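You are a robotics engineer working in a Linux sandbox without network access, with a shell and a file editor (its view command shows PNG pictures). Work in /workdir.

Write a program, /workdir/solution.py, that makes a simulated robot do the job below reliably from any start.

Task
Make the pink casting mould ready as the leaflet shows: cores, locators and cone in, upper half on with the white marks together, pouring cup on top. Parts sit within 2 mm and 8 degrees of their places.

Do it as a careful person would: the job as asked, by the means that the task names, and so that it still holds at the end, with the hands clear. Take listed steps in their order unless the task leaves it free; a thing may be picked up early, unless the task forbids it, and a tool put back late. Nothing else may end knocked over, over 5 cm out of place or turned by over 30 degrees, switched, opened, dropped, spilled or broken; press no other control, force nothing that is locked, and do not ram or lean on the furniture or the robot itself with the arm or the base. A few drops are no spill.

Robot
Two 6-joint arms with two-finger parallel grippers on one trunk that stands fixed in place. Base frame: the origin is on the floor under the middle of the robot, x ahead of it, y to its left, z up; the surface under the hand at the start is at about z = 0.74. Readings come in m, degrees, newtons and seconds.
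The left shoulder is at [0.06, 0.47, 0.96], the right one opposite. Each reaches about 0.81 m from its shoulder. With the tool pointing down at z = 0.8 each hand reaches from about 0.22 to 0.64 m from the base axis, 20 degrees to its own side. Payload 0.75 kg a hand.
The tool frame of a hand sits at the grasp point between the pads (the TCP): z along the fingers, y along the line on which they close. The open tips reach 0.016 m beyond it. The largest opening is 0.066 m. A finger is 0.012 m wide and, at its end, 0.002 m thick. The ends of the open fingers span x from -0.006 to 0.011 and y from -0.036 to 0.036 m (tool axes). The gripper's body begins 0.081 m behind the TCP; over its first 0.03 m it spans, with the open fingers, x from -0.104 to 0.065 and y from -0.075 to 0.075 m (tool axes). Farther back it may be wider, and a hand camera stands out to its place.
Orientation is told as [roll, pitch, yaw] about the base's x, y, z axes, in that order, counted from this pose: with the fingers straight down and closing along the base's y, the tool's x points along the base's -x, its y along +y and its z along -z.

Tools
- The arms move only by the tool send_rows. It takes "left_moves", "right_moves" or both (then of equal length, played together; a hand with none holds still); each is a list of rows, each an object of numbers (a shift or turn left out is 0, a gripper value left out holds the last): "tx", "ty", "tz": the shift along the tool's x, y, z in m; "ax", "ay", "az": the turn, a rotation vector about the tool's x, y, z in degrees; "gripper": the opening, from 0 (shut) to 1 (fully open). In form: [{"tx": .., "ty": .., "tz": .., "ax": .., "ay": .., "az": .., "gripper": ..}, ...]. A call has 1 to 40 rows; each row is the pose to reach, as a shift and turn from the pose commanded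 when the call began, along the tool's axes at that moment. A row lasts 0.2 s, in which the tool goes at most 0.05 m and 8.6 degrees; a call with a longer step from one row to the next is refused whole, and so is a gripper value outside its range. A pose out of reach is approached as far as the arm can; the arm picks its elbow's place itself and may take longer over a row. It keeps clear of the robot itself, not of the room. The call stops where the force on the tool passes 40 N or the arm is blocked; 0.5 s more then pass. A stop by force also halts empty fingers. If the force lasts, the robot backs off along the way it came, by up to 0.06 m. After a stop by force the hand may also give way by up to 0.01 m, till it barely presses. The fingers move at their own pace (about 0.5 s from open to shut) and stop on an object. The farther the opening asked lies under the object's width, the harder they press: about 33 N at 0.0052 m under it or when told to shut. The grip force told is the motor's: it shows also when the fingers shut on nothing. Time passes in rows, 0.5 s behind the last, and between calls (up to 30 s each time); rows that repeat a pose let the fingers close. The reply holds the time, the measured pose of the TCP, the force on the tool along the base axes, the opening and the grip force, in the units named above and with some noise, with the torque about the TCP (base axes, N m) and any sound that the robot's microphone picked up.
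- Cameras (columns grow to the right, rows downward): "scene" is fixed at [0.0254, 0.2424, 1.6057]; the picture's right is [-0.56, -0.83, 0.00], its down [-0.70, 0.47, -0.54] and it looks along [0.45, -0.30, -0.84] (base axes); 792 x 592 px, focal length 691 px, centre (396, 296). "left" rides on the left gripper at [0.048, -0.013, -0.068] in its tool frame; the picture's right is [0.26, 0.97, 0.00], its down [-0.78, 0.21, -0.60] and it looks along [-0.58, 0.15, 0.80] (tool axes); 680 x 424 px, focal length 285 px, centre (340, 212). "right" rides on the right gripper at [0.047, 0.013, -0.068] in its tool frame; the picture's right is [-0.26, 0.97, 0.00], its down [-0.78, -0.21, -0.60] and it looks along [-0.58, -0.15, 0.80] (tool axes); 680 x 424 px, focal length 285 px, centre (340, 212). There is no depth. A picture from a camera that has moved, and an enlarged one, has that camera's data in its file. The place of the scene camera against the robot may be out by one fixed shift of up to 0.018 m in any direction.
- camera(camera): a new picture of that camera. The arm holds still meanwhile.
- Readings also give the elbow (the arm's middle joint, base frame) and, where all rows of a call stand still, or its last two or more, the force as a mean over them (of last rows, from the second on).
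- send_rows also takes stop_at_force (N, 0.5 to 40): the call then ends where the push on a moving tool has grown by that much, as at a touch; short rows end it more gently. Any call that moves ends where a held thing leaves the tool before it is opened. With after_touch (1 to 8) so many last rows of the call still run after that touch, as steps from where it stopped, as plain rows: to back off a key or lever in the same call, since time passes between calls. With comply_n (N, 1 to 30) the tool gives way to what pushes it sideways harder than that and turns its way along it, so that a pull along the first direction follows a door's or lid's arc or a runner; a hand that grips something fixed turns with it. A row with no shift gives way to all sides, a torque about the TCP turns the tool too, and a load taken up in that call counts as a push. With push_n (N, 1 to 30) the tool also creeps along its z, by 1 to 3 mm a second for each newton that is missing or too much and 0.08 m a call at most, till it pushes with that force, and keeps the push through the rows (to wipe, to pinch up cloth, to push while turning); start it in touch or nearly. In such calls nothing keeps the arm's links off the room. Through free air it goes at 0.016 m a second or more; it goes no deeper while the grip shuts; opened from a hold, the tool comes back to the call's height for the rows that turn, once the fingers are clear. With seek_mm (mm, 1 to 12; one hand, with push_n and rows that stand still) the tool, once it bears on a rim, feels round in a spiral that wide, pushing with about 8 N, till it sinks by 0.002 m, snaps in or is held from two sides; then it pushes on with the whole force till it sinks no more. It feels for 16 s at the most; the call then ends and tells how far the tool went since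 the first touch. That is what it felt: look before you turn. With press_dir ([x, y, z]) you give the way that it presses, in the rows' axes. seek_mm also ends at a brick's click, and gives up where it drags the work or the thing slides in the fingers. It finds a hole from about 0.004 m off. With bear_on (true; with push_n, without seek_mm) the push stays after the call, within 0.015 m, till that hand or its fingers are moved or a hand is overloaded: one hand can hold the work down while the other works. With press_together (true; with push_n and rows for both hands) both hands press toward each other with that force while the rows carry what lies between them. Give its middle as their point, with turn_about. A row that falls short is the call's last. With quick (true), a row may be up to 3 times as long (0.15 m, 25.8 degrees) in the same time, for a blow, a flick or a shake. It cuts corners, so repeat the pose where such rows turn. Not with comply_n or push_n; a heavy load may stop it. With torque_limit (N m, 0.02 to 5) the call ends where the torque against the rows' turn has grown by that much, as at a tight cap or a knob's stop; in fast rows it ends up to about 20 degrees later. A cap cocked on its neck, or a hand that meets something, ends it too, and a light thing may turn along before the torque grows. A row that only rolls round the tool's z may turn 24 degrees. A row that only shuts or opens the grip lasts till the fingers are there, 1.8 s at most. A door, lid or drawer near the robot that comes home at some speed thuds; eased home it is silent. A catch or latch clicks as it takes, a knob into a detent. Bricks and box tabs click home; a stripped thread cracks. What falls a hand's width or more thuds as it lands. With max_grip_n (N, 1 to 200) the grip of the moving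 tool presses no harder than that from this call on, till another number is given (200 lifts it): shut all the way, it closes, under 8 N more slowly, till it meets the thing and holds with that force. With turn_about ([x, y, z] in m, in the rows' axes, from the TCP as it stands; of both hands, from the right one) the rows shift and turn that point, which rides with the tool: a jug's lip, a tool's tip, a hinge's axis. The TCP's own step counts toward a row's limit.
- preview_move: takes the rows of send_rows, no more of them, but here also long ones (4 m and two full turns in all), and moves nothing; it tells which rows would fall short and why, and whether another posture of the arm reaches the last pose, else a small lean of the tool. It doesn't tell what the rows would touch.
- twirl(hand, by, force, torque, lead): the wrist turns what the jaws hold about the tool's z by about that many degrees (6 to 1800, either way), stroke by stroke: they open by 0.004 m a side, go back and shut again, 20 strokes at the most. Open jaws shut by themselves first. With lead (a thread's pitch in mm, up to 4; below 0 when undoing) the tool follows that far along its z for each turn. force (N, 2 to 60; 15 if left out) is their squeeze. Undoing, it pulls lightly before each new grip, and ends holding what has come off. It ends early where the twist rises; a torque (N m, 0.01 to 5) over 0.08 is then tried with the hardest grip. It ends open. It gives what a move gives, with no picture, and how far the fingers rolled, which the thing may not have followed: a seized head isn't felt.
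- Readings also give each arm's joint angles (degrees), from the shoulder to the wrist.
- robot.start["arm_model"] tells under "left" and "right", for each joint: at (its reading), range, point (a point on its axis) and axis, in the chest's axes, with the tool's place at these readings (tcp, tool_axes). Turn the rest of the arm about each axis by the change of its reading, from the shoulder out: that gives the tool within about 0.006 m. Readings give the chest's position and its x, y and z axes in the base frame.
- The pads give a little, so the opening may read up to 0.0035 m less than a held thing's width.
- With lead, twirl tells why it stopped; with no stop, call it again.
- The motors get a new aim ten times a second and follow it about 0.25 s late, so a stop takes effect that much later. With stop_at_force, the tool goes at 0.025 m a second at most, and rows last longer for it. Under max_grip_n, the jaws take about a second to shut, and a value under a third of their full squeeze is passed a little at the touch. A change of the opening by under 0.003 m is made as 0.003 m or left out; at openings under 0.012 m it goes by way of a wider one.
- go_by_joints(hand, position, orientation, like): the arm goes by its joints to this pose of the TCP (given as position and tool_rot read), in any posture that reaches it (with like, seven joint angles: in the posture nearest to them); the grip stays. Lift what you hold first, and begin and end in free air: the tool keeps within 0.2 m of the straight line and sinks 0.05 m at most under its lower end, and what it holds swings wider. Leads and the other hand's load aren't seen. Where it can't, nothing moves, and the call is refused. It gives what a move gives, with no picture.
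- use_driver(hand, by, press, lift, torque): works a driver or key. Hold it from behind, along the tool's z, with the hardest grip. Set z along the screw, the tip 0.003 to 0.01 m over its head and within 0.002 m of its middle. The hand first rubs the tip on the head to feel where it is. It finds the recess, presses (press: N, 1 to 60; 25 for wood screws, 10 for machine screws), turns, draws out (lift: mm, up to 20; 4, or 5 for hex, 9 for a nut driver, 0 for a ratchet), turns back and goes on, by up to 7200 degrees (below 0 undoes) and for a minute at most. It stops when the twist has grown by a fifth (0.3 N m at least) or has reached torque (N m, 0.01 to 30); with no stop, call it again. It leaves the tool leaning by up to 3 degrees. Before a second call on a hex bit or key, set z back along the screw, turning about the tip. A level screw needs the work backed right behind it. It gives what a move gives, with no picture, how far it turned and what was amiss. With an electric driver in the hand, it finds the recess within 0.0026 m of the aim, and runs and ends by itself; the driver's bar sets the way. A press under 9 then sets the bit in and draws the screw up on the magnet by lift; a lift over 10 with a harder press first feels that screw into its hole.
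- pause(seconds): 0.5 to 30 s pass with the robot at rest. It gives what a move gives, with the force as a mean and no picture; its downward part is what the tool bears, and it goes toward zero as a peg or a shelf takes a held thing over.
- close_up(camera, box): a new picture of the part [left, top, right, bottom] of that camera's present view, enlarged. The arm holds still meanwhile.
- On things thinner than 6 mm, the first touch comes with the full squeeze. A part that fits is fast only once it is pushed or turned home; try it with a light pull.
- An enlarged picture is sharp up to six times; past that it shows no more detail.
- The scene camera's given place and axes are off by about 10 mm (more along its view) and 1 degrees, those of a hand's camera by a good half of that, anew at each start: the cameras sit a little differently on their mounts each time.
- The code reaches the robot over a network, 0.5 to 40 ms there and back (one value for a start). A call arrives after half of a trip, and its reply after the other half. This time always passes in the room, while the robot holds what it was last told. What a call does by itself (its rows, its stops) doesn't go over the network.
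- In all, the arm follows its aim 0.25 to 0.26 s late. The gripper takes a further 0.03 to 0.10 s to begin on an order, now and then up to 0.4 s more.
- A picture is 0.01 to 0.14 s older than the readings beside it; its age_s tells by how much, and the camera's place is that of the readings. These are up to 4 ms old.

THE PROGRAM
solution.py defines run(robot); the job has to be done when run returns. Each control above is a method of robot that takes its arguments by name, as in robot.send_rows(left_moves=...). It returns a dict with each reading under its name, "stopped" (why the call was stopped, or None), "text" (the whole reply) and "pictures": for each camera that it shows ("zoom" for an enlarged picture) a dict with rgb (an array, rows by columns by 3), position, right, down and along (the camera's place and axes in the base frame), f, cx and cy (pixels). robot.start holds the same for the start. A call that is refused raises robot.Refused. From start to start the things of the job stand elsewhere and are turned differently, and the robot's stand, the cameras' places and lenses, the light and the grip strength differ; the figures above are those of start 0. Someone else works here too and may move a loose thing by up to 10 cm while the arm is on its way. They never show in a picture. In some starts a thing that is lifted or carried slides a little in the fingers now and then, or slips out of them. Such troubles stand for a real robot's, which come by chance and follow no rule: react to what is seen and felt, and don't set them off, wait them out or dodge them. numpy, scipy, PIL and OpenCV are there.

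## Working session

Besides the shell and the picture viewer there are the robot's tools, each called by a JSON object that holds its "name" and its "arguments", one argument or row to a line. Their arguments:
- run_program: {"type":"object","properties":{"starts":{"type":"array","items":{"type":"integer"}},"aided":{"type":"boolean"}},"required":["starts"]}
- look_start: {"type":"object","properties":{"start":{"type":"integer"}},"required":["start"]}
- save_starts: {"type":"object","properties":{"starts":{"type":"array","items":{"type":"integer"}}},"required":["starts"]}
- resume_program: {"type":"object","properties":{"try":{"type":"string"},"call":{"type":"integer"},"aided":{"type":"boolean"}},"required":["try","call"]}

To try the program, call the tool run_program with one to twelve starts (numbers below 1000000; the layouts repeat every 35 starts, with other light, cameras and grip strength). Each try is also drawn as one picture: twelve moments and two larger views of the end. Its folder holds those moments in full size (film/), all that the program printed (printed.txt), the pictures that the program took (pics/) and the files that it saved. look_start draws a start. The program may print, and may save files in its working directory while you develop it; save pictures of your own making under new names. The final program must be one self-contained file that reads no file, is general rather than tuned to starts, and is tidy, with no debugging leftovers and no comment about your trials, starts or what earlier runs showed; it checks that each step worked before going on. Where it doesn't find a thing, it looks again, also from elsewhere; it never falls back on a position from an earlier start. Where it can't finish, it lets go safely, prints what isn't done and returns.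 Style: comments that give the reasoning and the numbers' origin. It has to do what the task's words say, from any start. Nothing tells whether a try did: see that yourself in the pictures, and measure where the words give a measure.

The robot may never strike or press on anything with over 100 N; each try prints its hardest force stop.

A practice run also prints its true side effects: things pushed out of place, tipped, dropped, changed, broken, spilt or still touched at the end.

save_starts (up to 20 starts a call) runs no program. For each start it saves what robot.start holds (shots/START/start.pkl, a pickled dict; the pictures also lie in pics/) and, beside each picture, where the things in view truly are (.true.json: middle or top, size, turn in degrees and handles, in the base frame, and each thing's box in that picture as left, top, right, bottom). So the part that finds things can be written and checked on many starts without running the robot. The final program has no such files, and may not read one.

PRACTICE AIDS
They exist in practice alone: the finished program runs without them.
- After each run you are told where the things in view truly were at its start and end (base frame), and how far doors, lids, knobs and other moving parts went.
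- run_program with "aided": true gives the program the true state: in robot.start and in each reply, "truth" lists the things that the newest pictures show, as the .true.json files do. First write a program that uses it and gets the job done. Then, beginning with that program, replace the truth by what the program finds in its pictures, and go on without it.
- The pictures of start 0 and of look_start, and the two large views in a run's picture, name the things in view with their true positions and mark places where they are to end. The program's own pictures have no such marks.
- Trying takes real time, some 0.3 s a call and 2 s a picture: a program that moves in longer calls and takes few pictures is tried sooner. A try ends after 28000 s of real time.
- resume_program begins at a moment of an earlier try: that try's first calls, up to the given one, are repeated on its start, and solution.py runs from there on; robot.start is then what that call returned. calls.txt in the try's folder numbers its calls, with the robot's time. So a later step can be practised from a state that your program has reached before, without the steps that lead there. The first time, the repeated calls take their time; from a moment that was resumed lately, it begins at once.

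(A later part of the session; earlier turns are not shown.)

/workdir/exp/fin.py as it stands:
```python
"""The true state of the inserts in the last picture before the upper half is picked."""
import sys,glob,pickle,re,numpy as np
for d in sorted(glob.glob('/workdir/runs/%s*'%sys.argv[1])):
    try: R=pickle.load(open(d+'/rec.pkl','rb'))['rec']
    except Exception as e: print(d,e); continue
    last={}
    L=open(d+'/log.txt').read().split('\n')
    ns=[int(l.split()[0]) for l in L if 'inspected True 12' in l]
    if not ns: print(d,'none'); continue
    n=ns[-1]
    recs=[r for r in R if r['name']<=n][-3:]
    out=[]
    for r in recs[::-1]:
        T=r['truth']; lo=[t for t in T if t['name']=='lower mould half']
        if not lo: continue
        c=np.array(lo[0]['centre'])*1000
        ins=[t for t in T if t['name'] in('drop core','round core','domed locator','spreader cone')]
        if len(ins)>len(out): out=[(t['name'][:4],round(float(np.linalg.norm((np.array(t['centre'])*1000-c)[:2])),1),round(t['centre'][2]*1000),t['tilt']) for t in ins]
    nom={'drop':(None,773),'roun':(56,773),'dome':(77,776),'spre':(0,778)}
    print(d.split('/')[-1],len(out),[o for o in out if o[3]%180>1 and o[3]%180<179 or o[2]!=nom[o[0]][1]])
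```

{"name": "run_program", "arguments": {
  "starts": [112,113,114,115,116,117,118,119,120,121,122,134],
  "aided": true
}}

```text
start 112: the program ran to its end; ended at 1035 s after 684 calls; force stops 0; side effects: none; picture: runs/033_start112/film.png
truly, at the start (base frame, m): lower mould half middle [0.46, -0.073, 0.762], turned -90.0 degrees; drop core middle [0.382, 0.062, 0.763], turned -80.0 degrees; drop core middle [0.595, -0.126, 0.751], turned -107.0 degrees; drop core middle [0.59, 0.254, 0.748], turned 166.0 degrees; drop core middle [0.322, 0.108, 0.751], turned 38.0 degrees; round core middle [0.449, 0.102, 0.763], turned 125.0 degrees; round core middle [0.316, 0.154, 0.747], turned 90.0 degrees; round core middle [0.481, 0.241, 0.763], turned 156.0 degrees; round core middle [0.484, 0.062, 0.763], turned -90.0 degrees; domed locator middle [0.414, 0.209, 0.762], turned 162.0 degrees; domed locator middle [0.416, 0.08, 0.762], turned 5.0 degrees; domed locator middle [0.593, -0.089, 0.75], turned -116.0 degrees; spreader cone middle [0.323, -0.006, 0.752], turned -156.0 degrees; upper mould half middle [0.44, -0.302, 0.773], turned -76.0 degrees; pouring cup middle [0.53, 0.207, 0.775], turned -90.0 degrees; mould board middle [0.46, -0.073, 0.753], turned -90.0 degrees
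truly, at the end (base frame, m): lower mould half middle [0.46, -0.076, 0.762], turned -90.0 degrees; spreader cone middle [0.46, -0.076, 0.778], turned -156.0 degrees; upper mould half middle [0.46, -0.075, 0.793], turned -90.0 degrees; pouring cup middle [0.459, -0.075, 0.823], turned -143.0 degrees; folded work t-shirt middle [0.472, 0.441, 0.769], turned -89.0 degrees; folded work t-shirt middle [0.478, 0.433, 0.749], turned -91.0 degrees; polishing cloth middle [0.508, -0.547, 0.756], its own corners [[0.424, -0.513, 0.741], [0.404, -0.595, 0.742], [0.574, -0.545, 0.741], [0.545, -0.422, 0.741]], 32% lying open
267 ASIDE drop core
273 LOSE drop core [401. 160. 758.] lean 90
309 CANNOT PUT
480 CANNOT PUT
480 CANNOT PUT
494 CANNOT PUT
494 CANNOT PUT
684 END 2155s cpu 45s pics 189 c1.01 d1.11 d1 d1.01 d1.11 d1 r1 r1.01 r2.02 r1 r1 r1 l1 l1.11

start 113: the program ran to its end; ended at 925 s after 594 calls; force stops 0; side effects: none; picture: runs/033_start113/film.png
truly, at the start (base frame, m): lower mould half middle [0.41, -0.073, 0.762], turned -90.0 degrees; drop core middle [0.332, 0.062, 0.763], turned -80.0 degrees; drop core middle [0.526, 0.041, 0.763], turned -56.0 degrees; drop core middle [0.352, 0.165, 0.763], turned 18.0 degrees; drop core middle [0.307, 0.11, 0.763], turned -46.0 degrees; round core middle [0.295, -0.019, 0.763], turned 66.0 degrees; round core middle [0.451, 0.152, 0.763], turned 162.0 degrees; round core middle [0.35, 0.234, 0.763], turned 5.0 degrees; round core middle [0.423, 0.055, 0.763], turned -55.0 degrees; domed locator middle [0.516, 0.176, 0.762], turned -152.0 degrees; domed locator middle [0.372, 0.056, 0.762], turned 56.0 degrees; domed locator middle [0.529, -0.067, 0.762], turned 27.0 degrees;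 spreader cone middle [0.43, 0.1, 0.764], turned 158.0 degrees; upper mould half middle [0.41, -0.298, 0.773], turned -55.0 degrees; pouring cup middle [0.448, 0.208, 0.775], turned -65.0 degrees; mould board middle [0.41, -0.073, 0.753], turned -90.0 degrees
truly, at the end (base frame, m): lower mould half middle [0.411, -0.077, 0.762], turned -90.0 degrees; spreader cone middle [0.411, -0.077, 0.778], turned 135.0 degrees; upper mould half middle [0.411, -0.076, 0.793], turned -89.0 degrees; pouring cup middle [0.411, -0.077, 0.823], turned -76.0 degrees; folded work t-shirt middle [0.422, 0.441, 0.769], turned -89.0 degrees; folded work t-shirt middle [0.428, 0.433, 0.749], turned -91.0 degrees; polishing cloth middle [0.458, -0.547, 0.756], its own corners [[0.374, -0.513, 0.741], [0.354, -0.595, 0.742], [0.524, -0.545, 0.741], [0.495, -0.422, 0.741]], 32% lying open
166 CANNOT PUT
166 CANNOT PUT
168 ASIDE cone
174 LOSE cone [390. 160. 764.] lean 0
547   confirm pouring cup 0.16 False [-1.5  1.3  0.2  0.  -0.   5. ] TRUE [-11.1 -12.8  -9.5] 
The pouring cup is not where it was seen; looking for it.
554   confirm pouring cup 0.28 False [-3.5  3.   0.1 -0.   0.   4.9] TRUE [-14.4  -9.4 -23.1] 
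The pouring cup is not where it was seen; looking for it.
594 END 1860s cpu 44s pics 176 c1.11 c1.11 d1 d1.01 d1 d1 r1 r1 r2.01 r1.11 l1.01 l1 l1.01 u1

start 114: the program ran to its end; ended at 1113 s after 691 calls; force stops 0; side effects: none; picture: runs/033_start114/film.png
truly, at the start (base frame, m): lower mould half middle [0.46, -0.073, 0.762], turned -90.0 degrees; drop core middle [0.399, 0.068, 0.763], turned 106.0 degrees; drop core middle [0.348, 0.103, 0.763], turned -50.0 degrees; drop core middle [0.609, 0.111, 0.745], turned -91.0 degrees; drop core middle [0.32, -0.051, 0.745], turned 92.0 degrees; round core middle [0.597, -0.104, 0.751], turned 11.0 degrees; round core middle [0.566, 0.187, 0.763], turned 103.0 degrees; round core middle [0.52, 0.181, 0.763], turned 77.0 degrees; round core middle [0.462, 0.065, 0.763], turned -23.0 degrees; domed locator middle [0.557, 0.155, 0.762], turned -91.0 degrees; domed locator middle [0.432, 0.062, 0.762], turned -90.0 degrees; domed locator middle [0.595, 0.061, 0.75], turned -47.0 degrees; spreader cone middle [0.325, -0.121, 0.757], turned -169.0 degrees; upper mould half middle [0.504, -0.298, 0.773], turned 21.0 degrees; pouring cup middle [0.374, 0.181, 0.775], turned -9.0 degrees; mould board middle [0.46, -0.073, 0.753], turned -90.0 degrees
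truly, at the end (base frame, m): lower mould half middle [0.46, -0.073, 0.762], turned -90.0 degrees; spreader cone middle [0.46, -0.073, 0.778], turned 103.0 degrees; upper mould half middle [0.461, -0.073, 0.793], turned -90.0 degrees; pouring cup middle [0.46, -0.072, 0.823], turned -58.0 degrees; folded work t-shirt middle [0.472, 0.441, 0.769], turned -89.0 degrees; folded work t-shirt middle [0.478, 0.433, 0.749], turned -91.0 degrees; polishing cloth middle [0.508, -0.547, 0.756], its own corners [[0.424, -0.513, 0.741], [0.404, -0.595, 0.742], [0.574, -0.545, 0.741], [0.545, -0.422, 0.741]], 32% lying open
235 ASIDE drop core
241 LOSE drop core [ 282. -128.  751.] lean 90
323 ASIDE drop core
330 LOSE drop core [282. 177. 753.] lean 89
355   confirm drop core 0.25 False [ 1.2  0.5  0.2  0.  -0.   5.7] TRUE [-0.8 -9.4 -1.3] t90
The drop core is not where it was seen; looking for it.
355 LOSE drop core [371.  19. 758.] lean 90
691 END 1931s cpu 77s pics 190 c1 d1 d1 d2 d1 r1 r1 r1 r1.11 l1 l1 l1 u1 p1

start 115: the program ran to its end; ended at 821 s after 552 calls; force stops 0; side effects: none; picture: runs/033_start115/film.png
truly, at the start (base frame, m): lower mould half middle [0.41, -0.023, 0.762], turned -90.0 degrees; drop core middle [0.332, 0.112, 0.763], turned -80.0 degrees; drop core middle [0.298, 0.086, 0.763], turned -15.0 degrees; drop core middle [0.28, 0.22, 0.751], turned 150.0 degrees; drop core middle [0.542, 0.015, 0.751], turned 90.0 degrees; round core middle [0.273, 0.164, 0.751], turned 1.0 degrees; round core middle [0.424, 0.29, 0.763], turned 45.0 degrees; round core middle [0.446, 0.201, 0.763], turned 78.0 degrees; round core middle [0.43, 0.086, 0.763], turned 93.0 degrees; domed locator middle [0.343, 0.277, 0.762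], turned 149.0 degrees; domed locator middle [0.382, 0.112, 0.762], turned -90.0 degrees; domed locator middle [0.386, 0.152, 0.762], turned -127.0 degrees; spreader cone middle [0.562, 0.1, 0.75], turned 53.0 degrees; upper mould half middle [0.436, -0.255, 0.773], turned 79.0 degrees; pouring cup middle [0.526, 0.228, 0.775], turned -112.0 degrees; folded work t-shirt middle [0.422, 0.491, 0.769], turned -89.0 degrees
truly, at the end (base frame, m): lower mould half middle [0.408, -0.027, 0.762], turned -90.0 degrees; spreader cone middle [0.408, -0.026, 0.778], turned 148.0 degrees; upper mould half middle [0.408, -0.027, 0.793], turned -89.0 degrees; pouring cup middle [0.408, -0.027, 0.823], turned 166.0 degrees; folded work t-shirt middle [0.422, 0.491, 0.769], turned -89.0 degrees; folded work t-shirt middle [0.428, 0.483, 0.749], turned -91.0 degrees; polishing cloth middle [0.458, -0.497, 0.756], its own corners [[0.374, -0.463, 0.741], [0.354, -0.545, 0.742], [0.524, -0.495, 0.741], [0.495, -0.372, 0.741]], 32% lying open
552 END 1631s cpu 37s pics 164 c1 d1 d1 d1.11 d1 r1 r1 r1 r1 l1 l1.01 l2.12 u1 p1

start 116: the program ran to its end; ended at 1135 s after 692 calls; force stops 0; side effects: none; picture: runs/033_start116/film.png
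truly, at the start (base frame, m): lower mould half middle [0.46, -0.073, 0.762], turned -90.0 degrees; drop core middle [0.382, 0.062, 0.763], turned -80.0 degrees; drop core middle [0.59, 0.114, 0.751], turned -93.0 degrees; drop core middle [0.548, 0.186, 0.763], turned -79.0 degrees; drop core middle [0.576, 0.026, 0.763], turned 33.0 degrees; round core middle [0.323, -0.08, 0.747], turned -92.0 degrees; round core middle [0.478, 0.223, 0.763], turned -143.0 degrees; round core middle [0.605, 0.178, 0.747], turned -92.0 degrees; round core middle [0.494, 0.049, 0.763], turned 69.0 degrees; domed locator middle [0.353, 0.169, 0.762], turned 171.0 degrees; domed locator middle [0.432, 0.062, 0.762], turned -90.0 degrees; domed locator middle [0.595, 0.084, 0.75], turned -142.0 degrees; spreader cone middle [0.536, 0.109, 0.764], turned -90.0 degrees; upper mould half middle [0.534, -0.314, 0.773], turned 90.0 degrees; pouring cup middle [0.45, 0.123, 0.775], turned -18.0 degrees; folded work t-shirt middle [0.472, 0.441, 0.769], turned -89.0 degrees
truly, at the end (base frame, m): lower mould half middle [0.462, -0.075, 0.762], turned -90.0 degrees; spreader cone middle [0.462, -0.075, 0.778], turned -117.0 degrees; upper mould half middle [0.462, -0.075, 0.793], turned -90.0 degrees; pouring cup middle [0.462, -0.076, 0.823], turned 34.0 degrees; folded work t-shirt middle [0.472, 0.441, 0.769], turned -89.0 degrees; folded work t-shirt middle [0.478, 0.433, 0.749], turned -91.0 degrees; polishing cloth middle [0.508, -0.547, 0.756], its own corners [[0.424, -0.513, 0.741], [0.404, -0.595, 0.742], [0.574, -0.545, 0.741], [0.545, -0.422, 0.741]], 32% lying open
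179 missing {'pouring cup': 1}
692 END 2043s cpu 59s pics 202 c1.11 d1.01 d2.01 d1 d1 r1 r1 r1.01 r1 l1 l1 l1.01 u1 p1

start 117: the program ran to its end; ended at 1125 s after 730 calls; force stops 0; side effects: none; picture: runs/033_start117/film.png
truly, at the start (base frame, m): lower mould half middle [0.451, -0.03, 0.762], turned -90.0 degrees; drop core middle [0.374, 0.106, 0.763], turned -80.0 degrees; drop core middle [0.566, 0.126, 0.763], turned -138.0 degrees; drop core middle [0.46, 0.206, 0.763], turned 74.0 degrees; drop core middle [0.517, 0.098, 0.763], turned 9.0 degrees; round core middle [0.559, 0.093, 0.763], turned 35.0 degrees; round core middle [0.56, 0.188, 0.763], turned -91.0 degrees; round core middle [0.4, 0.246, 0.763], turned -160.0 degrees; round core middle [0.476, 0.105, 0.763], turned -90.0 degrees; domed locator middle [0.516, 0.206, 0.762], turned 37.0 degrees; domed locator middle [0.43, 0.117, 0.762], turned 89.0 degrees; domed locator middle [0.57, 0.059, 0.762], turned -123.0 degrees; spreader cone middle [0.528, 0.152, 0.764], turned -90.0 degrees; upper mould half middle [0.449, -0.255, 0.773], turned -55.0 degrees; pouring cup middle [0.57, 0.236, 0.775], turned -2.0 degrees; mould board middle [0.451, -0.03, 0.753], turned -90.0 degrees
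truly, at the end (base frame, m): lower mould half middle [0.446, -0.036, 0.762], turned -86.0 degrees; spreader cone middle [0.446, -0.036, 0.778], turned -89.0 degrees; upper mould half middle [0.447, -0.036, 0.793], turned -86.0 degrees; pouring cup middle [0.446, -0.036, 0.823], turned -82.0 degrees; polishing cloth middle [0.508, -0.497, 0.756], its own corners [[0.424, -0.463, 0.741], [0.404, -0.545, 0.742], [0.574, -0.495, 0.741], [0.545, -0.372, 0.741]], 32% lying open
192 CANNOT PUT
192 CANNOT PUT
194 ASIDE drop core
202 LOSE drop core [370. 211. 763.] lean 0
279 ASIDE drop core
285 LOSE drop core [450. 241. 763.] lean 0
441 CANNOT PUT
730 END 2206s cpu 47s pics 210 c1.01 d1.01 d1 d1.11 d1 d1 r1 r1 r1 r2.01 r1.11 l1 l1 l1.01 u3.

start 118: the program ran to its end; ended at 764 s after 529 calls; force stops 0; side effects: none; picture: runs/033_start118/film.png
truly, at the start (base frame, m): lower mould half middle [0.381, -0.063, 0.762], turned 5.0 degrees; drop core middle [0.332, 0.062, 0.763], turned -80.0 degrees; drop core middle [0.488, 0.09, 0.763], turned 45.0 degrees; drop core middle [0.407, 0.19, 0.763], turned 16.0 degrees; drop core middle [0.546, 0.055, 0.751], turned -58.0 degrees; round core middle [0.359, 0.092, 0.763], turned 80.0 degrees; round core middle [0.434, 0.224, 0.763], turned 164.0 degrees; round core middle [0.403, 0.119, 0.763], turned 137.0 degrees; round core middle [0.434, 0.062, 0.763], turned -90.0 degrees; domed locator middle [0.431, 0.153, 0.762], turned -29.0 degrees; domed locator middle [0.396, 0.067, 0.762], turned -16.0 degrees; domed locator middle [0.3, 0.075, 0.762], turned -19.0 degrees; spreader cone middle [0.544, -0.102, 0.757], turned -82.0 degrees; upper mould half middle [0.41, -0.298, 0.773],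 turned -55.0 degrees; pouring cup middle [0.519, 0.175, 0.775], turned 115.0 degrees; mould board middle [0.41, -0.073, 0.753], turned -90.0 degrees
truly, at the end (base frame, m): lower mould half middle [0.381, -0.063, 0.762], turned 5.0 degrees; spreader cone middle [0.381, -0.063, 0.778], turned -74.0 degrees; upper mould half middle [0.381, -0.063, 0.793], turned 5.0 degrees; pouring cup middle [0.381, -0.062, 0.823], turned 96.0 degrees; folded work t-shirt middle [0.422, 0.441, 0.769], turned -89.0 degrees; folded work t-shirt middle [0.428, 0.433, 0.749], turned -91.0 degrees; polishing cloth middle [0.458, -0.547, 0.756], its own corners [[0.374, -0.513, 0.741], [0.354, -0.595, 0.742], [0.524, -0.545, 0.741], [0.495, -0.422, 0.741]], 32% lying open
529 END 1443s cpu 34s pics 160 c1 d1.11 d1 d2 d1 r1 r1.01 r1 r2.01 l1 l1 l1 u1 p1

start 119: the program ran to its end; ended at 922 s after 605 calls; force stops 0; side effects: none; picture: runs/033_start119/film.png
truly, at the start (base frame, m): lower mould half middle [0.46, -0.073, 0.762], turned -90.0 degrees; drop core middle [0.382, 0.062, 0.763], turned -80.0 degrees; drop core middle [0.343, -0.078, 0.763], turned -126.0 degrees; drop core middle [0.36, 0.161, 0.763], turned -12.0 degrees; drop core middle [0.59, -0.031, 0.751], turned -56.0 degrees; round core middle [0.38, 0.109, 0.763], turned -90.0 degrees; round core middle [0.444, 0.212, 0.763], turned -60.0 degrees; round core middle [0.403, 0.204, 0.763], turned -126.0 degrees; round core middle [0.484, 0.062, 0.763], turned -90.0 degrees; domed locator middle [0.472, 0.171, 0.762], turned -176.0 degrees; domed locator middle [0.453, 0.069, 0.762], turned 131.0 degrees; domed locator middle [0.525, 0.065, 0.762], turned -159.0 degrees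; spreader cone middle [0.325, -0.003, 0.757], turned 5.0 degrees; upper mould half middle [0.427, -0.296, 0.773], turned -79.0 degrees; pouring cup middle [0.572, 0.143, 0.775], turned 113.0 degrees; mould board middle [0.46, -0.073, 0.753], turned -90.0 degrees
truly, at the end (base frame, m): lower mould half middle [0.454, -0.071, 0.762], turned -92.0 degrees; spreader cone middle [0.455, -0.071, 0.778], turned -78.0 degrees; upper mould half middle [0.454, -0.07, 0.793], turned -92.0 degrees; pouring cup middle [0.454, -0.07, 0.823], turned 83.0 degrees; folded work t-shirt middle [0.472, 0.441, 0.769], turned -89.0 degrees; folded work t-shirt middle [0.478, 0.433, 0.749], turned -91.0 degrees; polishing cloth middle [0.508, -0.547, 0.756], its own corners [[0.424, -0.513, 0.741], [0.404, -0.595, 0.742], [0.574, -0.545, 0.741], [0.545, -0.422, 0.741]], 32% lying open
450 STOPPED send_rows stopped in row 8 (left hand): the held thing left the tool; the commande
451 restate left [-0.  -1.8 -0.2  0.  -0.2  0. ]
452 NO GRIP gap 0.0
The locator has slipped out of the fingers; looking for it.
452 LOSE locator [404.  93. 762.] lean 2
605 END 1940s cpu 36s pics 182 c1 d2.01 d1.11 d1 d1 r1 r1 r1.01 r1 l1.11 l1.11 l2.11 l1 u1 p1

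start 120: the program ran to its end; ended at 1065 s after 689 calls; force stops 0; side effects: none; picture: runs/033_start120/film.png
truly, at the start (base frame, m): lower mould half middle [0.41, -0.023, 0.762], turned -90.0 degrees; drop core middle [0.332, 0.112, 0.763], turned -80.0 degrees; drop core middle [0.274, 0.093, 0.745], turned 98.0 degrees; drop core middle [0.353, 0.206, 0.763], turned -18.0 degrees; drop core middle [0.273, -0.076, 0.751], turned 107.0 degrees; round core middle [0.54, -0.052, 0.751], turned 31.0 degrees; round core middle [0.32, 0.218, 0.763], turned 128.0 degrees; round core middle [0.43, 0.272, 0.763], turned 51.0 degrees; round core middle [0.434, 0.112, 0.763], turned -90.0 degrees; domed locator middle [0.448, 0.208, 0.762], turned -1.0 degrees; domed locator middle [0.382, 0.112, 0.762], turned -90.0 degrees; domed locator middle [0.297, 0.159, 0.762], turned -27.0 degrees; spreader cone middle [0.562, -0.007, 0.75], turned -33.0 degrees; upper mould half middle [0.32, -0.258, 0.773], turned 95.0 degrees; pouring cup middle [0.48, 0.257, 0.775], turned -90.0 degrees; mould board middle [0.41, -0.023, 0.753], turned -90.0 degrees
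truly, at the end (base frame, m): lower mould half middle [0.409, -0.021, 0.762], turned -91.0 degrees; spreader cone middle [0.41, -0.021, 0.778], turned -114.0 degrees; upper mould half middle [0.41, -0.02, 0.793], turned -91.0 degrees; pouring cup middle [0.41, -0.021, 0.823], turned -178.0 degrees; folded work t-shirt middle [0.422, 0.491, 0.769], turned -89.0 degrees; folded work t-shirt middle [0.428, 0.483, 0.749], turned -91.0 degrees; polishing cloth middle [0.458, -0.497, 0.756], its own corners [[0.374, -0.463, 0.741], [0.354, -0.545, 0.742], [0.524, -0.495, 0.741], [0.495, -0.372, 0.741]], 32% lying open
154 ASIDE cone
161 LOSE cone [ 409. -170.  762.] lean 137
286 ASIDE drop core
292 LOSE drop core [341. 138. 764.] lean 90
318   confirm drop core 0.20 False [ 4.3  0.2 -0.1 -0.   0.   0.4] TRUE [ 4.  -0.6 -1.1] t90
The drop core is not where it was seen; looking for it.
318 LOSE drop core [381. 220. 758.] lean 90
335 restate left [-0.1 -1.8  0.3  3.   0.1 -2.7]
689 END 2049s cpu 70s pics 190 c1 d1 d1 d1 d1 d1 r2.01 r1 r1 r1 l1 l1.01 l1.11 u1 p2.02

start 121: the program ran to its end; ended at 844 s after 559 calls; force stops 0; side effects: none; picture: runs/033_start121/film.png
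truly, at the start (base frame, m): lower mould half middle [0.51, -0.073, 0.762], turned -90.0 degrees; drop core middle [0.444, 0.045, 0.763], turned 30.0 degrees; drop core middle [0.403, 0.089, 0.763], turned -172.0 degrees; drop core middle [0.458, 0.131, 0.763], turned -3.0 degrees; drop core middle [0.393, -0.028, 0.763], turned 133.0 degrees; round core middle [0.457, -0.199, 0.763], turned -116.0 degrees; round core middle [0.408, 0.147, 0.763], turned -130.0 degrees; round core middle [0.505, 0.116, 0.763], turned -70.0 degrees; round core middle [0.518, 0.066, 0.763], turned 153.0 degrees; domed locator middle [0.364, 0.202, 0.747], turned -90.0 degrees; domed locator middle [0.482, 0.062, 0.762], turned -90.0 degrees; domed locator middle [0.537, 0.112, 0.762], turned -50.0 degrees; spreader cone middle [0.618, 0.103, 0.764], turned -79.0 degrees; upper mould half middle [0.511, -0.326, 0.773], turned 90.0 degrees; pouring cup middle [0.654, 0.152, 0.76], turned 174.0 degrees; folded work t-shirt middle [0.522, 0.441, 0.769], turned -89.0 degrees
truly, at the end (base frame, m): lower mould half middle [0.51, -0.073, 0.762], turned -90.0 degrees; drop core middle [0.545, -0.108, 0.773], turned 45.0 degrees; drop core middle [0.476, -0.038, 0.773], turned -136.0 degrees; drop core middle [0.546, -0.038, 0.773], turned 136.0 degrees; drop core middle [0.475, -0.108, 0.773], turned -45.0 degrees; round core middle [0.51, -0.129, 0.773], turned -117.0 degrees; round core middle [0.511, -0.017, 0.773], turned 176.0 degrees; domed locator middle [0.438, -0.099, 0.776], turned 41.0 degrees; domed locator middle [0.537, -0.001, 0.776], turned -35.0 degrees; spreader cone middle [0.51, -0.073, 0.778], turned -105.0 degrees; upper mould half middle [0.511, -0.073, 0.793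], turned -90.0 degrees; pouring cup middle [0.511, -0.072, 0.823], turned -141.0 degrees; folded work t-shirt middle [0.522, 0.441, 0.769], turned -89.0 degrees; folded work t-shirt middle [0.528, 0.433, 0.749], turned -91.0 degrees; polishing cloth middle [0.558, -0.547, 0.756], its own corners [[0.474, -0.513, 0.741], [0.454, -0.595, 0.742], [0.624, -0.545, 0.741], [0.595, -0.422, 0.741]], 32% lying open
559 END 1558s cpu 36s pics 161 c1 d1 d1.01 d1.01 d1 r1 r1 r1 r1.01 l1.11 l1 l1.01 u1 p1

start 122: the program ran to its end; ended at 870 s after 575 calls; force stops 0; side effects: none; picture: runs/033_start122/film.png
truly, at the start (base frame, m): lower mould half middle [0.46, -0.073, 0.762], turned -90.0 degrees; drop core middle [0.382, 0.062, 0.763], turned -80.0 degrees; drop core middle [0.542, 0.097, 0.763], turned 138.0 degrees; drop core middle [0.344, 0.13, 0.763], turned 174.0 degrees; drop core middle [0.45, 0.107, 0.763], turned 103.0 degrees; round core middle [0.346, 0.007, 0.763], turned -2.0 degrees; round core middle [0.478, 0.234, 0.763], turned -118.0 degrees; round core middle [0.607, 0.158, 0.747], turned -91.0 degrees; round core middle [0.484, 0.062, 0.763], turned -90.0 degrees; domed locator middle [0.371, 0.204, 0.762], turned -98.0 degrees; domed locator middle [0.432, 0.062, 0.762], turned -90.0 degrees; domed locator middle [0.332, 0.049, 0.75], turned 100.0 degrees; spreader cone middle [0.595, 0.103, 0.757], turned 83.0 degrees; upper mould half middle [0.466, -0.273, 0.773], turned -180.0 degrees; pouring cup middle [0.53, 0.207, 0.775], turned -90.0 degrees; folded work t-shirt middle [0.472, 0.441, 0.769], turned -89.0 degrees
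truly, at the end (base frame, m): lower mould half middle [0.461, -0.072, 0.762], turned -90.0 degrees; spreader cone middle [0.461, -0.072, 0.778], turned 71.0 degrees; upper mould half middle [0.46, -0.072, 0.793], turned -90.0 degrees; pouring cup middle [0.46, -0.072, 0.823], turned -50.0 degrees; folded work t-shirt middle [0.472, 0.441, 0.769], turned -89.0 degrees; folded work t-shirt middle [0.478, 0.433, 0.749], turned -91.0 degrees; polishing cloth middle [0.508, -0.547, 0.756], its own corners [[0.424, -0.513, 0.741], [0.404, -0.595, 0.742], [0.574, -0.545, 0.741], [0.545, -0.422, 0.741]], 32% lying open
575 END 1710s cpu 39s pics 167 c1.01 d1 d1 d1.01 d2.01 r1 r1.01 r1 r1 l1.11 l1 l1 u1 p1

start 134: the program ran to its end; ended at 846 s after 544 calls; force stops 0; side effects: none; picture: runs/033_start134/film.png
truly, at the start (base frame, m): lower mould half middle [0.41, -0.073, 0.762], turned -90.0 degrees; drop core middle [0.321, 0.048, 0.763], turned 86.0 degrees; drop core middle [0.297, -0.077, 0.763], turned -57.0 degrees; drop core middle [0.324, 0.142, 0.763], turned 140.0 degrees; drop core middle [0.511, 0.057, 0.763], turned 9.0 degrees; round core middle [0.274, 0.033, 0.751], turned -58.0 degrees; round core middle [0.413, 0.158, 0.763], turned 124.0 degrees; round core middle [0.282, 0.242, 0.751], turned -6.0 degrees; round core middle [0.356, 0.046, 0.763], turned 126.0 degrees; domed locator middle [0.367, 0.157, 0.762], turned -170.0 degrees; domed locator middle [0.397, 0.076, 0.762], turned -64.0 degrees; domed locator middle [0.529, 0.1, 0.762], turned 178.0 degrees; spreader cone middle [0.34, 0.089, 0.764], turned -133.0 degrees; upper mould half middle [0.41, -0.298, 0.773], turned -55.0 degrees; pouring cup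 middle [0.48, 0.162, 0.775], turned 119.0 degrees; folded work t-shirt middle [0.422, 0.441, 0.769], turned -89.0 degrees
truly, at the end (base frame, m): lower mould half middle [0.411, -0.074, 0.762], turned -90.0 degrees; spreader cone middle [0.411, -0.074, 0.778], turned -172.0 degrees; upper mould half middle [0.411, -0.073, 0.793], turned -90.0 degrees; pouring cup middle [0.411, -0.073, 0.823], turned -163.0 degrees; folded work t-shirt middle [0.422, 0.441, 0.769], turned -89.0 degrees; folded work t-shirt middle [0.428, 0.433, 0.749], turned -91.0 degrees; polishing cloth middle [0.458, -0.547, 0.756], its own corners [[0.374, -0.513, 0.741], [0.354, -0.595, 0.742], [0.524, -0.545, 0.741], [0.495, -0.422, 0.741]], 32% lying open
248 ASIDE drop core
254 LOSE drop core [332.  83. 763.] lean 0
544 END 1567s cpu 36s pics 159 c1 d1 d1 d1 d1 r1 r1 r1 r1 l1.01 l1.11 l1 u1 p1
```

```bash
cd /workdir && ./py exp/fin.py 033 2>&1 | tail -14 | cut -c1-200; echo; grep -n -A3 -E "pouring cup" runs/033_start113/log.txt | cut -c1-170 | head -60
```

```text
033_start112 12 []
033_start113 12 []
033_start114 12 []
033_start115 12 []
033_start116 12 []
033_start117 12 []
033_start118 12 []
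033_start119 12 []
033_start120 12 []
033_start121 12 []
033_start122 12 []
033_start134 12 []

27:  89   recognise pouring cup [453. 222. 784.] lean 64 0.36 TRUE [-11.3 -12.8  -9.3] t0
28-  89 examine [428. 176. 762.]
29-  96 examine [444. 170. 762.]
30- 100   recognise round core [444. 154. 764.] lean 1 0.63 TRUE [ 0.8 -0.4 -1.2] t0
--
47: 137   recognise pouring cup [614. 126. 812.] lean 30 0.28 TRUE [-172.1   83.5  -37.1] t0
48- 137 examine [418.  48. 762.]
49- 142   recognise round core [416.  57. 764.] lean 1 0.58 TRUE [ 0.4 -0.3 -1.3] t0
50- 142 missing {}
--
314: 543 PICK pouring cup [453. 222. 784.] lean 64 left tilt 34 camup roll 0 width 52.0 
315: 547   confirm pouring cup 0.16 False [-1.5  1.3  0.2  0.  -0.   5. ] TRUE [-11.1 -12.8  -9.5] t0
316: 547 LOSE pouring cup [453. 222. 784.] lean 64
317- 547 examine [453.1 222.  784.3]
318: 552   recognise pouring cup [459. 217. 795.] lean 85 0.32 TRUE [-17.   -8.1 -19.6] t0
319- 552   gap 66.0
320: 552 PICK pouring cup [459. 217. 798.] lean 90 left tilt 45 camdown roll 0 width 52.0 
321: 554   confirm pouring cup 0.28 False [-3.5  3.   0.1 -0.   0.   4.9] TRUE [-14.4  -9.4 -23.1] t0
322: 554 LOSE pouring cup [459. 217. 798.] lean 90
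323- 554 examine [458.8 217.3 798. ]
324: 559   recognise pouring cup [441. 209. 776.] lean 3 0.53 TRUE [ 0.6  0.1 -1.5] t0
325- 559   gap 66.0
326: 559 PICK pouring cup [441. 209. 775.] lean 0 left tilt 20 camup roll -0 width 52.0 
327: 562   confirm pouring cup 0.92 True [ 1.6 -0.4  1.9  0.   0.   0. ] TRUE [-1.   0.5 -2. ] t0
328- 564   settle [-0.9 -0.1 -0.3] -> [-0.9 -0.1 -0.3  0.2  0.1 -0.2] 0
329- 566   gap 51.2
330- 567   held 0.70 0.70 0.69 [ 0.3 -0.1  0.   0.1  1.2  0. ] gap 51.2 TRUE [-0.7  0.5 -2.5] t0
331: 567 INSERT pouring cup [ 0.  0. 28.] tilt 19 camup
332- 569   carried [-0.7  1.  -2.7  0.3  0.4  0.1] tq 8.7
333- 570   closed 0.93 [-0.5 -0.6  0.6]
334- 572   held 0.74 0.75 0.74 [-0.1 -0.   0.   0.2 -0.2  0.1] gap 51.2 TRUE [-0.9  0.7 -1.2] t1
--
341: 586 LOSE pouring cup [406. -76. 823.] lean 0
342- 586 inspect
343- 590   closed 0.80 [-0.3  0.3  0.4]
344- 592   closed 0.82 [0.6 0.  0.3]
345: 592   seated pouring cup True 0.65 0.66 0.5 0.7 TRUE [-1.3 -0.4 -0. ] t0
346- 592 inspected True 14
347- 594 END 1860s cpu 44s pics 176 c1.11 c1.11 d1 d1.01 d1 d1 r1 r1 r2.01 r1.11 l1.01 l1 l1.01 u1 p1.01
```

```bash
cd /workdir && awk '$1>=640' runs/033_start117/log.txt | cut -c1-170 | head -70
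```

```text
 643   recognise locator [374. -74. 778.] lean 52 0.69 TRUE [ 0.2 -0.5  0.3] t55
 643 inspected True 11
 643 PICK locator [374. -74. 778.] lean 52 right tilt 22 camdown roll 0 width 13.9 
 645   confirm locator 0.84 True [ 0.8  0.4 -0.1  1.6 -1.4 -0.9] TRUE [-0.3 -0.9  0.7] t55
 647   settle [ 0.9 -0.4  0.2] -> [ 0.9 -0.4  0.2 -0.2 -0.1 -0.3] 0
 649   gap 12.6
 650   held 0.74 0.73 0.74 [-0.2  0.2  0.2 -0.3 -1.6 -0.1] gap 12.6 TRUE [-1.2 -1.4  0.5] t55
 650 INSERT locator [72.4 26.3 -6. ] tilt 32 camup
 652   carried [ 0.3 -0.6 -0.9 -0.1  0.  -0.3] tq 6.8
 653   learn right [-0.1 -0.5 -0.6 -0.1  0.1  0. ] True
 655   held 0.83 0.82 0.83 [-0.  -0.  -0.1 -0.  -0.6 -0. ] gap 12.6 TRUE [-0.3 -0.9  1.1] t1
 656   learn right [-0.2 -0.1 -0.1 -0.   0.   0. ] True
 660   swing from [0.5 1.  5.6] calls 4 to [-0.3 -0.2  2.7]
 662   held 0.81 0.81 0.82 [ 0.7  0.1 -1.4  0.1  1.9  0. ] gap 12.6 TRUE [-0.5 -0.8 -0.8] t2
 662   down True [-0.1 -0.2 -0.7] [ 0.1 -0.3  0.9 -0.5 -1.4  0.9] [-2.0, -0.9, 1.9] TRUE [-0.5 -0.8 -0.8] t2
 666   learn right [-0.1 -0.2  0.1 -0.   0.1  0. ] True
 666   seated locator False 0.82 0.99 0.7 5.8 TRUE [-0.6 -1.   0. ] t0
 666 LOSE locator [377. -72. 776.] lean 0
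 666 inspect
 668   learn right [ 0.3  0.1  0.5 -0.1 -0.  -0.1] True
 671   learn right [-0.1  0.3 -0.1  0.1  0.   0.1] True
 671   seated cone True 0.82 0.83 0.3 0.6 TRUE [-0.7  0.1  0. ] t0
 671   seated drop core True 0.56 0.57 0.3 1.0 TRUE [1.2 1.7 0. ] t0
 671   seated drop core True 0.39 0.42 0.3 1.4 TRUE [-2.2  3.   0. ] t0
 671   seated drop core True 0.36 0.38 0.4 0.8 TRUE [-2.6 -1.4  0. ] t0
 671   seated drop core True 0.49 0.54 0.2 1.3 TRUE [ 0.9 -1.8  0. ] t0
 671   seated round core True 0.79 0.80 0.2 0.5 TRUE [-0.7 -0.1  0. ] t0
 671   seated round core True 0.68 0.69 0.2 0.8 TRUE [0.5 0.1 0. ] t0
 671   seated round core True 0.58 0.61 0.1 1.5 TRUE [-0.6  1.3  0. ] t0
 671   seated round core True 0.71 0.73 0.3 0.8 TRUE [-1.9  0.2  0. ] t0
 671   seated locator True 0.90 0.93 0.7 1.2 TRUE [-0.7 -1.   0. ] t0
 671   seated locator True 0.89 0.91 0.6 1.0 TRUE [-0.3  0.8  0. ] t0
 671   seated locator True 0.89 0.92 0.5 1.1 TRUE [-1.4  0.6  0. ] t0
 671 inspected True 12
 671 inspect
 673   learn right [-0.1 -0.3  0.3  0.   0.1 -0. ] True
 676   learn right [ 0.  -0.1  0.1 -0.1 -0.1  0. ] True
 676   seated cone True 0.83 0.84 0.4 0.6 TRUE [-0.6  0.2  0. ] t0
 676   seated drop core True 0.53 0.54 0.3 1.3 TRUE [1.3 1.7 0. ] t0
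 676   seated drop core True 0.43 0.46 0.4 1.9 TRUE [-2.2  3.1  0. ] t0
 676   seated drop core True 0.37 0.40 0.3 0.8 TRUE [-2.5 -1.4  0. ] t0
 676   seated drop core True 0.44 0.53 0.3 1.9 TRUE [ 0.9 -1.7  0. ] t0
 676   seated round core True 0.74 0.76 0.3 1.0 TRUE [-0.7 -0.   0. ] t0
 676   seated round core True 0.73 0.74 0.1 0.4 TRUE [0.6 0.1 0. ] t0
 676   seated round core True 0.57 0.63 0.2 1.8 TRUE [-0.5  1.4  0. ] t0
 676   seated round core True 0.68 0.70 0.3 1.1 TRUE [-1.8  0.3  0. ] t0
 676   seated locator True 0.85 0.90 0.6 1.5 TRUE [-0.7 -0.9  0. ] t0
 676   seated locator True 0.89 0.91 0.6 1.0 TRUE [-0.2  0.9  0. ] t0
 676   seated locator True 0.89 0.91 0.6 1.2 TRUE [-1.3  0.6  0. ] t0
 676 inspected True 12
 676 PICK upper half [ 421. -270.  773.] lean 0 right tilt 30 camup roll -0 width 43.4 
 678   confirm upper half 0.79 True [ 0.5 -0.3 -0.3  0.   0.   0. ] TRUE [2.1 0.2 0.2] t0
 680   settle [-1.  -0.7 -0.2] -> [-1.  -0.7 -0.2 -0.2  0.1 -0.1] 0
 682   lift tq 8.0 [-1.2 -0.9 61.4 -0.1  0.1  0.1] 1
 682   gap 43.5
 683   held 0.72 0.71 0.71 [-0.7  0.3 -0.1  0.4 -0.1  0.2] gap 43.5 TRUE [ 2.3 -0.2  0. ] t0
 683 INSERT upper half [0. 0. 0.] tilt 30 camup
 684   carried [-0.2  0.3 -1.2 -0.1 -0.2  0.1] tq 10.5
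 686   held 0.72 0.72 0.72 [-0.1  0.  -0.1  0.   0.1  0. ] gap 43.5 TRUE [-0.5  1.1  0.5] t0
 690   swing from [1.  0.3 5. ] calls 4 to [ 0.2 -0.5  9.9]
 692   held 0.71 0.71 0.71 [-0.  0. -0. -0. -0.  0.] gap 43.5 TRUE [-1.1  1.1  0.8] t0
 692   down True [ 0.4 -0.7  0.1] [ 0.4 -0.7  0.2  0.7  0.2 -0.5] [-1.6, -0.9, -0.5] TRUE [-1.1  1.1  0.8] t0
 695 LOSE upper half [448. -42. 793.] lean 0
 701   upper [448.7 -41.8 772.3] lean 0.2 score 0.69 TRUE [-0.2  0.3 -0.3] t0
 701 PICK pouring cup [574. 229. 775.] lean 0 left tilt 20 camdown roll 0 width 52.0 
 704   confirm pouring cup 0.72 True [1.4 0.7 0.3 0.  0.  0. ] TRUE [-3.9  0.6 -0.3] t0
 706   settle [ 0.5 -0.1  1.1] -> [ 0.5 -0.1  1.1 -0.2 -0.2  0. ] 0
 708   gap 51.3
 709   held 0.60 0.60 0.60 [ 0.1  0.2  0.2 -0.6 -0.2  0.2] gap 51.3 TRUE [-3.9  0.7  0.1] t1
 709 INSERT pouring cup [ 0.  0. 28.] tilt 20 camdown
```

```bash
cd /workdir && awk '$1>=560 && $1<=643' runs/033_start117/log.txt | grep -v "seated .* True" | cut -c1-170 | head -70; sed -n 20,50p runs/033_start113/log.txt | cut -c1-130
```

```text
 561   learn right [-0.4 -0.4  0.7 -0.   0.1 -0. ] True
 564   learn right [-0.6  0.3 -0.4  0.   0.2  0.1] True
 564 inspected True 12
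 564 PICK upper half [ 448. -260.  773.] lean 0 right tilt 35 camup roll -0 width 43.4 
 567   confirm upper half 0.74 True [ 1.2 -1.1 -0.1  0.   0.   0. ] TRUE [2.4 0.6 0.1] t0
 569   settle [-0.   0.3  1. ] -> [-0.   0.3  1.   0.4  0.  -0.1] 0
 571   lift tq 8.0 [ 2.2  1.3 63.4  0.3 -0.4  0.2] 1
 571   gap 43.5
 572   held 0.67 0.67 0.67 [-0.4  0.4  0.2  0.1  0.4  0.5] gap 43.5 TRUE [1.4 0.5 0. ] t1
 572 INSERT upper half [0. 0. 0.] tilt 35 camup
 575   carried [ 1.8  3.   4.3  0.6 -0.6  0.3] tq 10.6
 577   held 0.41 0.76 0.75 [ 3.1 -0.3  1.7 -1.7 13.2  3.3] gap 43.2 TRUE [-0.7  1.1 -0.1] t15
 583   swing from [4.8 4.4 8.3] calls 5 to [ 3.5  1.5 17.2]
 584   held 0.72 0.72 0.72 [ 0.8 -0.   0.6 -0.   3.3 -0.1] gap 42.8 TRUE [-0.7  0.6  0.1] t4
 584   down False [ 3.5  1.5 17.2] [ 5.3  2.7 17.   2.5 -2.8 -1. ] [1.9, 1.7, 4.5] TRUE [-0.7  0.6  0.1] t4
 586   held 0.71 0.71 0.71 [-0.2  0.1 -0.2  0.  -0.8  0.1] gap 42.8 TRUE [-0.4  0.2  0.2] t1
 589   swing from [-1.3  1.2  3.3] calls 3 to [ 1.1  1.7 13.8]
 591 restate right [-0.  -0.9 -0.6  0.  -0.3 -0.1]
 592   push [ 0.7  1.   0.1  0.  -0.  -0.1] dt 3
 593   held 0.70 0.70 0.70 [ 0.  -0.  -0.   0.1  0.2 -0. ] gap 42.8 TRUE [-1.3  0.6  0. ] t0
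 593   down False [ 1.8  2.7 13.9] [ 1.8  2.8 13.9  0.   0.1  0. ] [-4.4, -4.8, -0.9] TRUE [-1.3  0.6  0. ] t0
 595   held 0.71 0.71 0.71 [-0.1  0.  -0.   0.  -0.2  0. ] gap 42.8 TRUE [-0.6  0.7  0.2] t0
 600   swing from [1.2 1.8 4.3] calls 5 to [ 0.5  0.5 14. ]
 602 restate right [-0.  -0.9 -0.5 -0.  -0.2 -0. ]
 603   push [ 0.2  0.6 -0.2  0.1 -0.1  0. ] dt 3
 605 TEXT ['the right tool went since the first touch: [0.0041, -0.0015, -0.0001]']
 605 restate right [-0.  -0.9 -0.5 -0.1 -0.2 -0. ]
 606   seek [ 4.  -2.2 -0.  -0.7  0.1 -3. ] dt 18
 607   held 0.70 0.70 0.70 [ 0.1 -0.2  0.   0.4  0.1 -0.3] gap 42.8 TRUE [-0.2  0.4  0.2] t0
 607   down False [ 4.7 -1.4 13.8] [ 4.7 -1.  13.8 -0.1  0.1 -2.7] [-2.6, -4.2, -2.2] TRUE [-0.2  0.4  0.2] t0
 610 LOSE upper half [455. -37. 793.] lean 0
 615   upper [459.4 -38.1 785.5] lean 0.9 score 0.79 TRUE [-0.7  0.7  0.5] t1
 615 PICK upper half [459. -38. 806.] lean 1 right tilt 41 camup roll -0 width 43.4 
 618   confirm upper half 0.76 True [-0.5 -0.5 -0.2  0.   0.   0. ] TRUE [-0.1  1.1  0.8] t1
 620   settle [ 0.9 -0.4  0.9] -> [ 0.9 -0.4  0.9 -0.1  0.  -0.1] 0
 622   lift tq 10.5 [-0.8  0.4 29.7  0.1  0.1  0.3] 1
 622   gap 43.5
 622 ASIDE upper half
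 623   carried [ 0.  -0.4 -0.3 -0.1 -0.1  0.1] tq 7.8
 623 SET DOWN upper half [ 420. -270.  773.] lean 0 tilt 40
 628   at [ 0.2 -0.5  0.   0.  -0.  -0.4]
 628 LOSE upper half [ 420. -271.  773.] lean 0
 633   upper [ 421.  -270.4  752.3] lean 0.5 score 0.77 TRUE [ 2.6 -0.1 -0.3] t0
 633 inspect
 635   learn right [-6.7 -4.2 -0.1  0.1  0.1  3.5] False
 635   learn right [ 0.   0.  -0.1  0.1  0.  -0. ] True
 638   learn right [-0.2 -0.2  0.5 -0.1 -0.  -0. ] True
 638   seated locator False 0.20 0.45 0.3 4.3 TRUE [-2.8 -3.2  2. ] t55
 638 examine [377.2 -71.3 776. ]
 643   recognise locator [374. -74. 778.] lean 52 0.69 TRUE [ 0.2 -0.5  0.3] t55
 643 inspected True 11
 643 PICK locator [374. -74. 778.] lean 52 right tilt 22 camdown roll 0 width 13.9 
  70 examine [522. -64. 762.]
  74   recognise locator [522. -64. 761.] lean 3 0.80 TRUE [ 0.6 -1.5  0.6] t0
  74 examine [520.  44. 762.]
  79   recognise drop core [519.  42. 763.] lean 1 0.56 TRUE [0.7 0.6 0.4] t0
  79 examine [510. 178. 762.]
  84   recognise locator [511. 178. 762.] lean 1 0.60 TRUE [-0.7 -0.9  0.2] t0
  84 examine [454. 192. 762.]
  89   recognise pouring cup [453. 222. 784.] lean 64 0.36 TRUE [-11.3 -12.8  -9.3] t0
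  89 examine [428. 176. 762.]
  96 examine [444. 170. 762.]
 100   recognise round core [444. 154. 764.] lean 1 0.63 TRUE [ 0.8 -0.4 -1.2] t0
 100 examine [422.  98. 762.]
 105   recognise cone [423. 101. 765.] lean 0 0.59 TRUE [ 0.6  0.1 -1.2] t0
 105 examine [346. 164. 762.]
 110   recognise drop core [346. 164. 764.] lean 1 0.52 TRUE [-0.2  2.1 -1.4] t0
 110 examine [300. 108. 762.]
 114   recognise drop core [298. 109. 763.] lean 1 0.58 TRUE [ 2.8  2.6 -0.1] t0
 114 examine [326.  62. 762.]
 118   recognise drop core [323.  63. 763.] lean 3 0.62 TRUE [ 2.5 -0.1 -0.1] t0
 118 examine [366.  56. 762.]
 123   recognise locator [365.  58. 762.] lean 1 0.66 TRUE [ 0.9 -0.6  0.1] t0
 123 examine [288. -18. 762.]
 128   recognise round core [289. -18. 763.] lean 1 0.59 TRUE [0.1 0.3 0.1] t0
 128 examine [342. 234. 762.]
 133   recognise round core [343. 236. 764.] lean 3 0.55 TRUE [ 1.1 -0.4 -0.7] t0
 133 examine [714. 120. 762.]
 133 examine [682. 112. 762.]
 137   recognise pouring cup [614. 126. 812.] lean 30 0.28 TRUE [-172.1   83.5  -37.1] t0
 137 examine [418.  48. 762.]
 142   recognise round core [416.  57. 764.] lean 1 0.58 TRUE [ 0.4 -0.3 -1.3] t0
 142 missing {}
```

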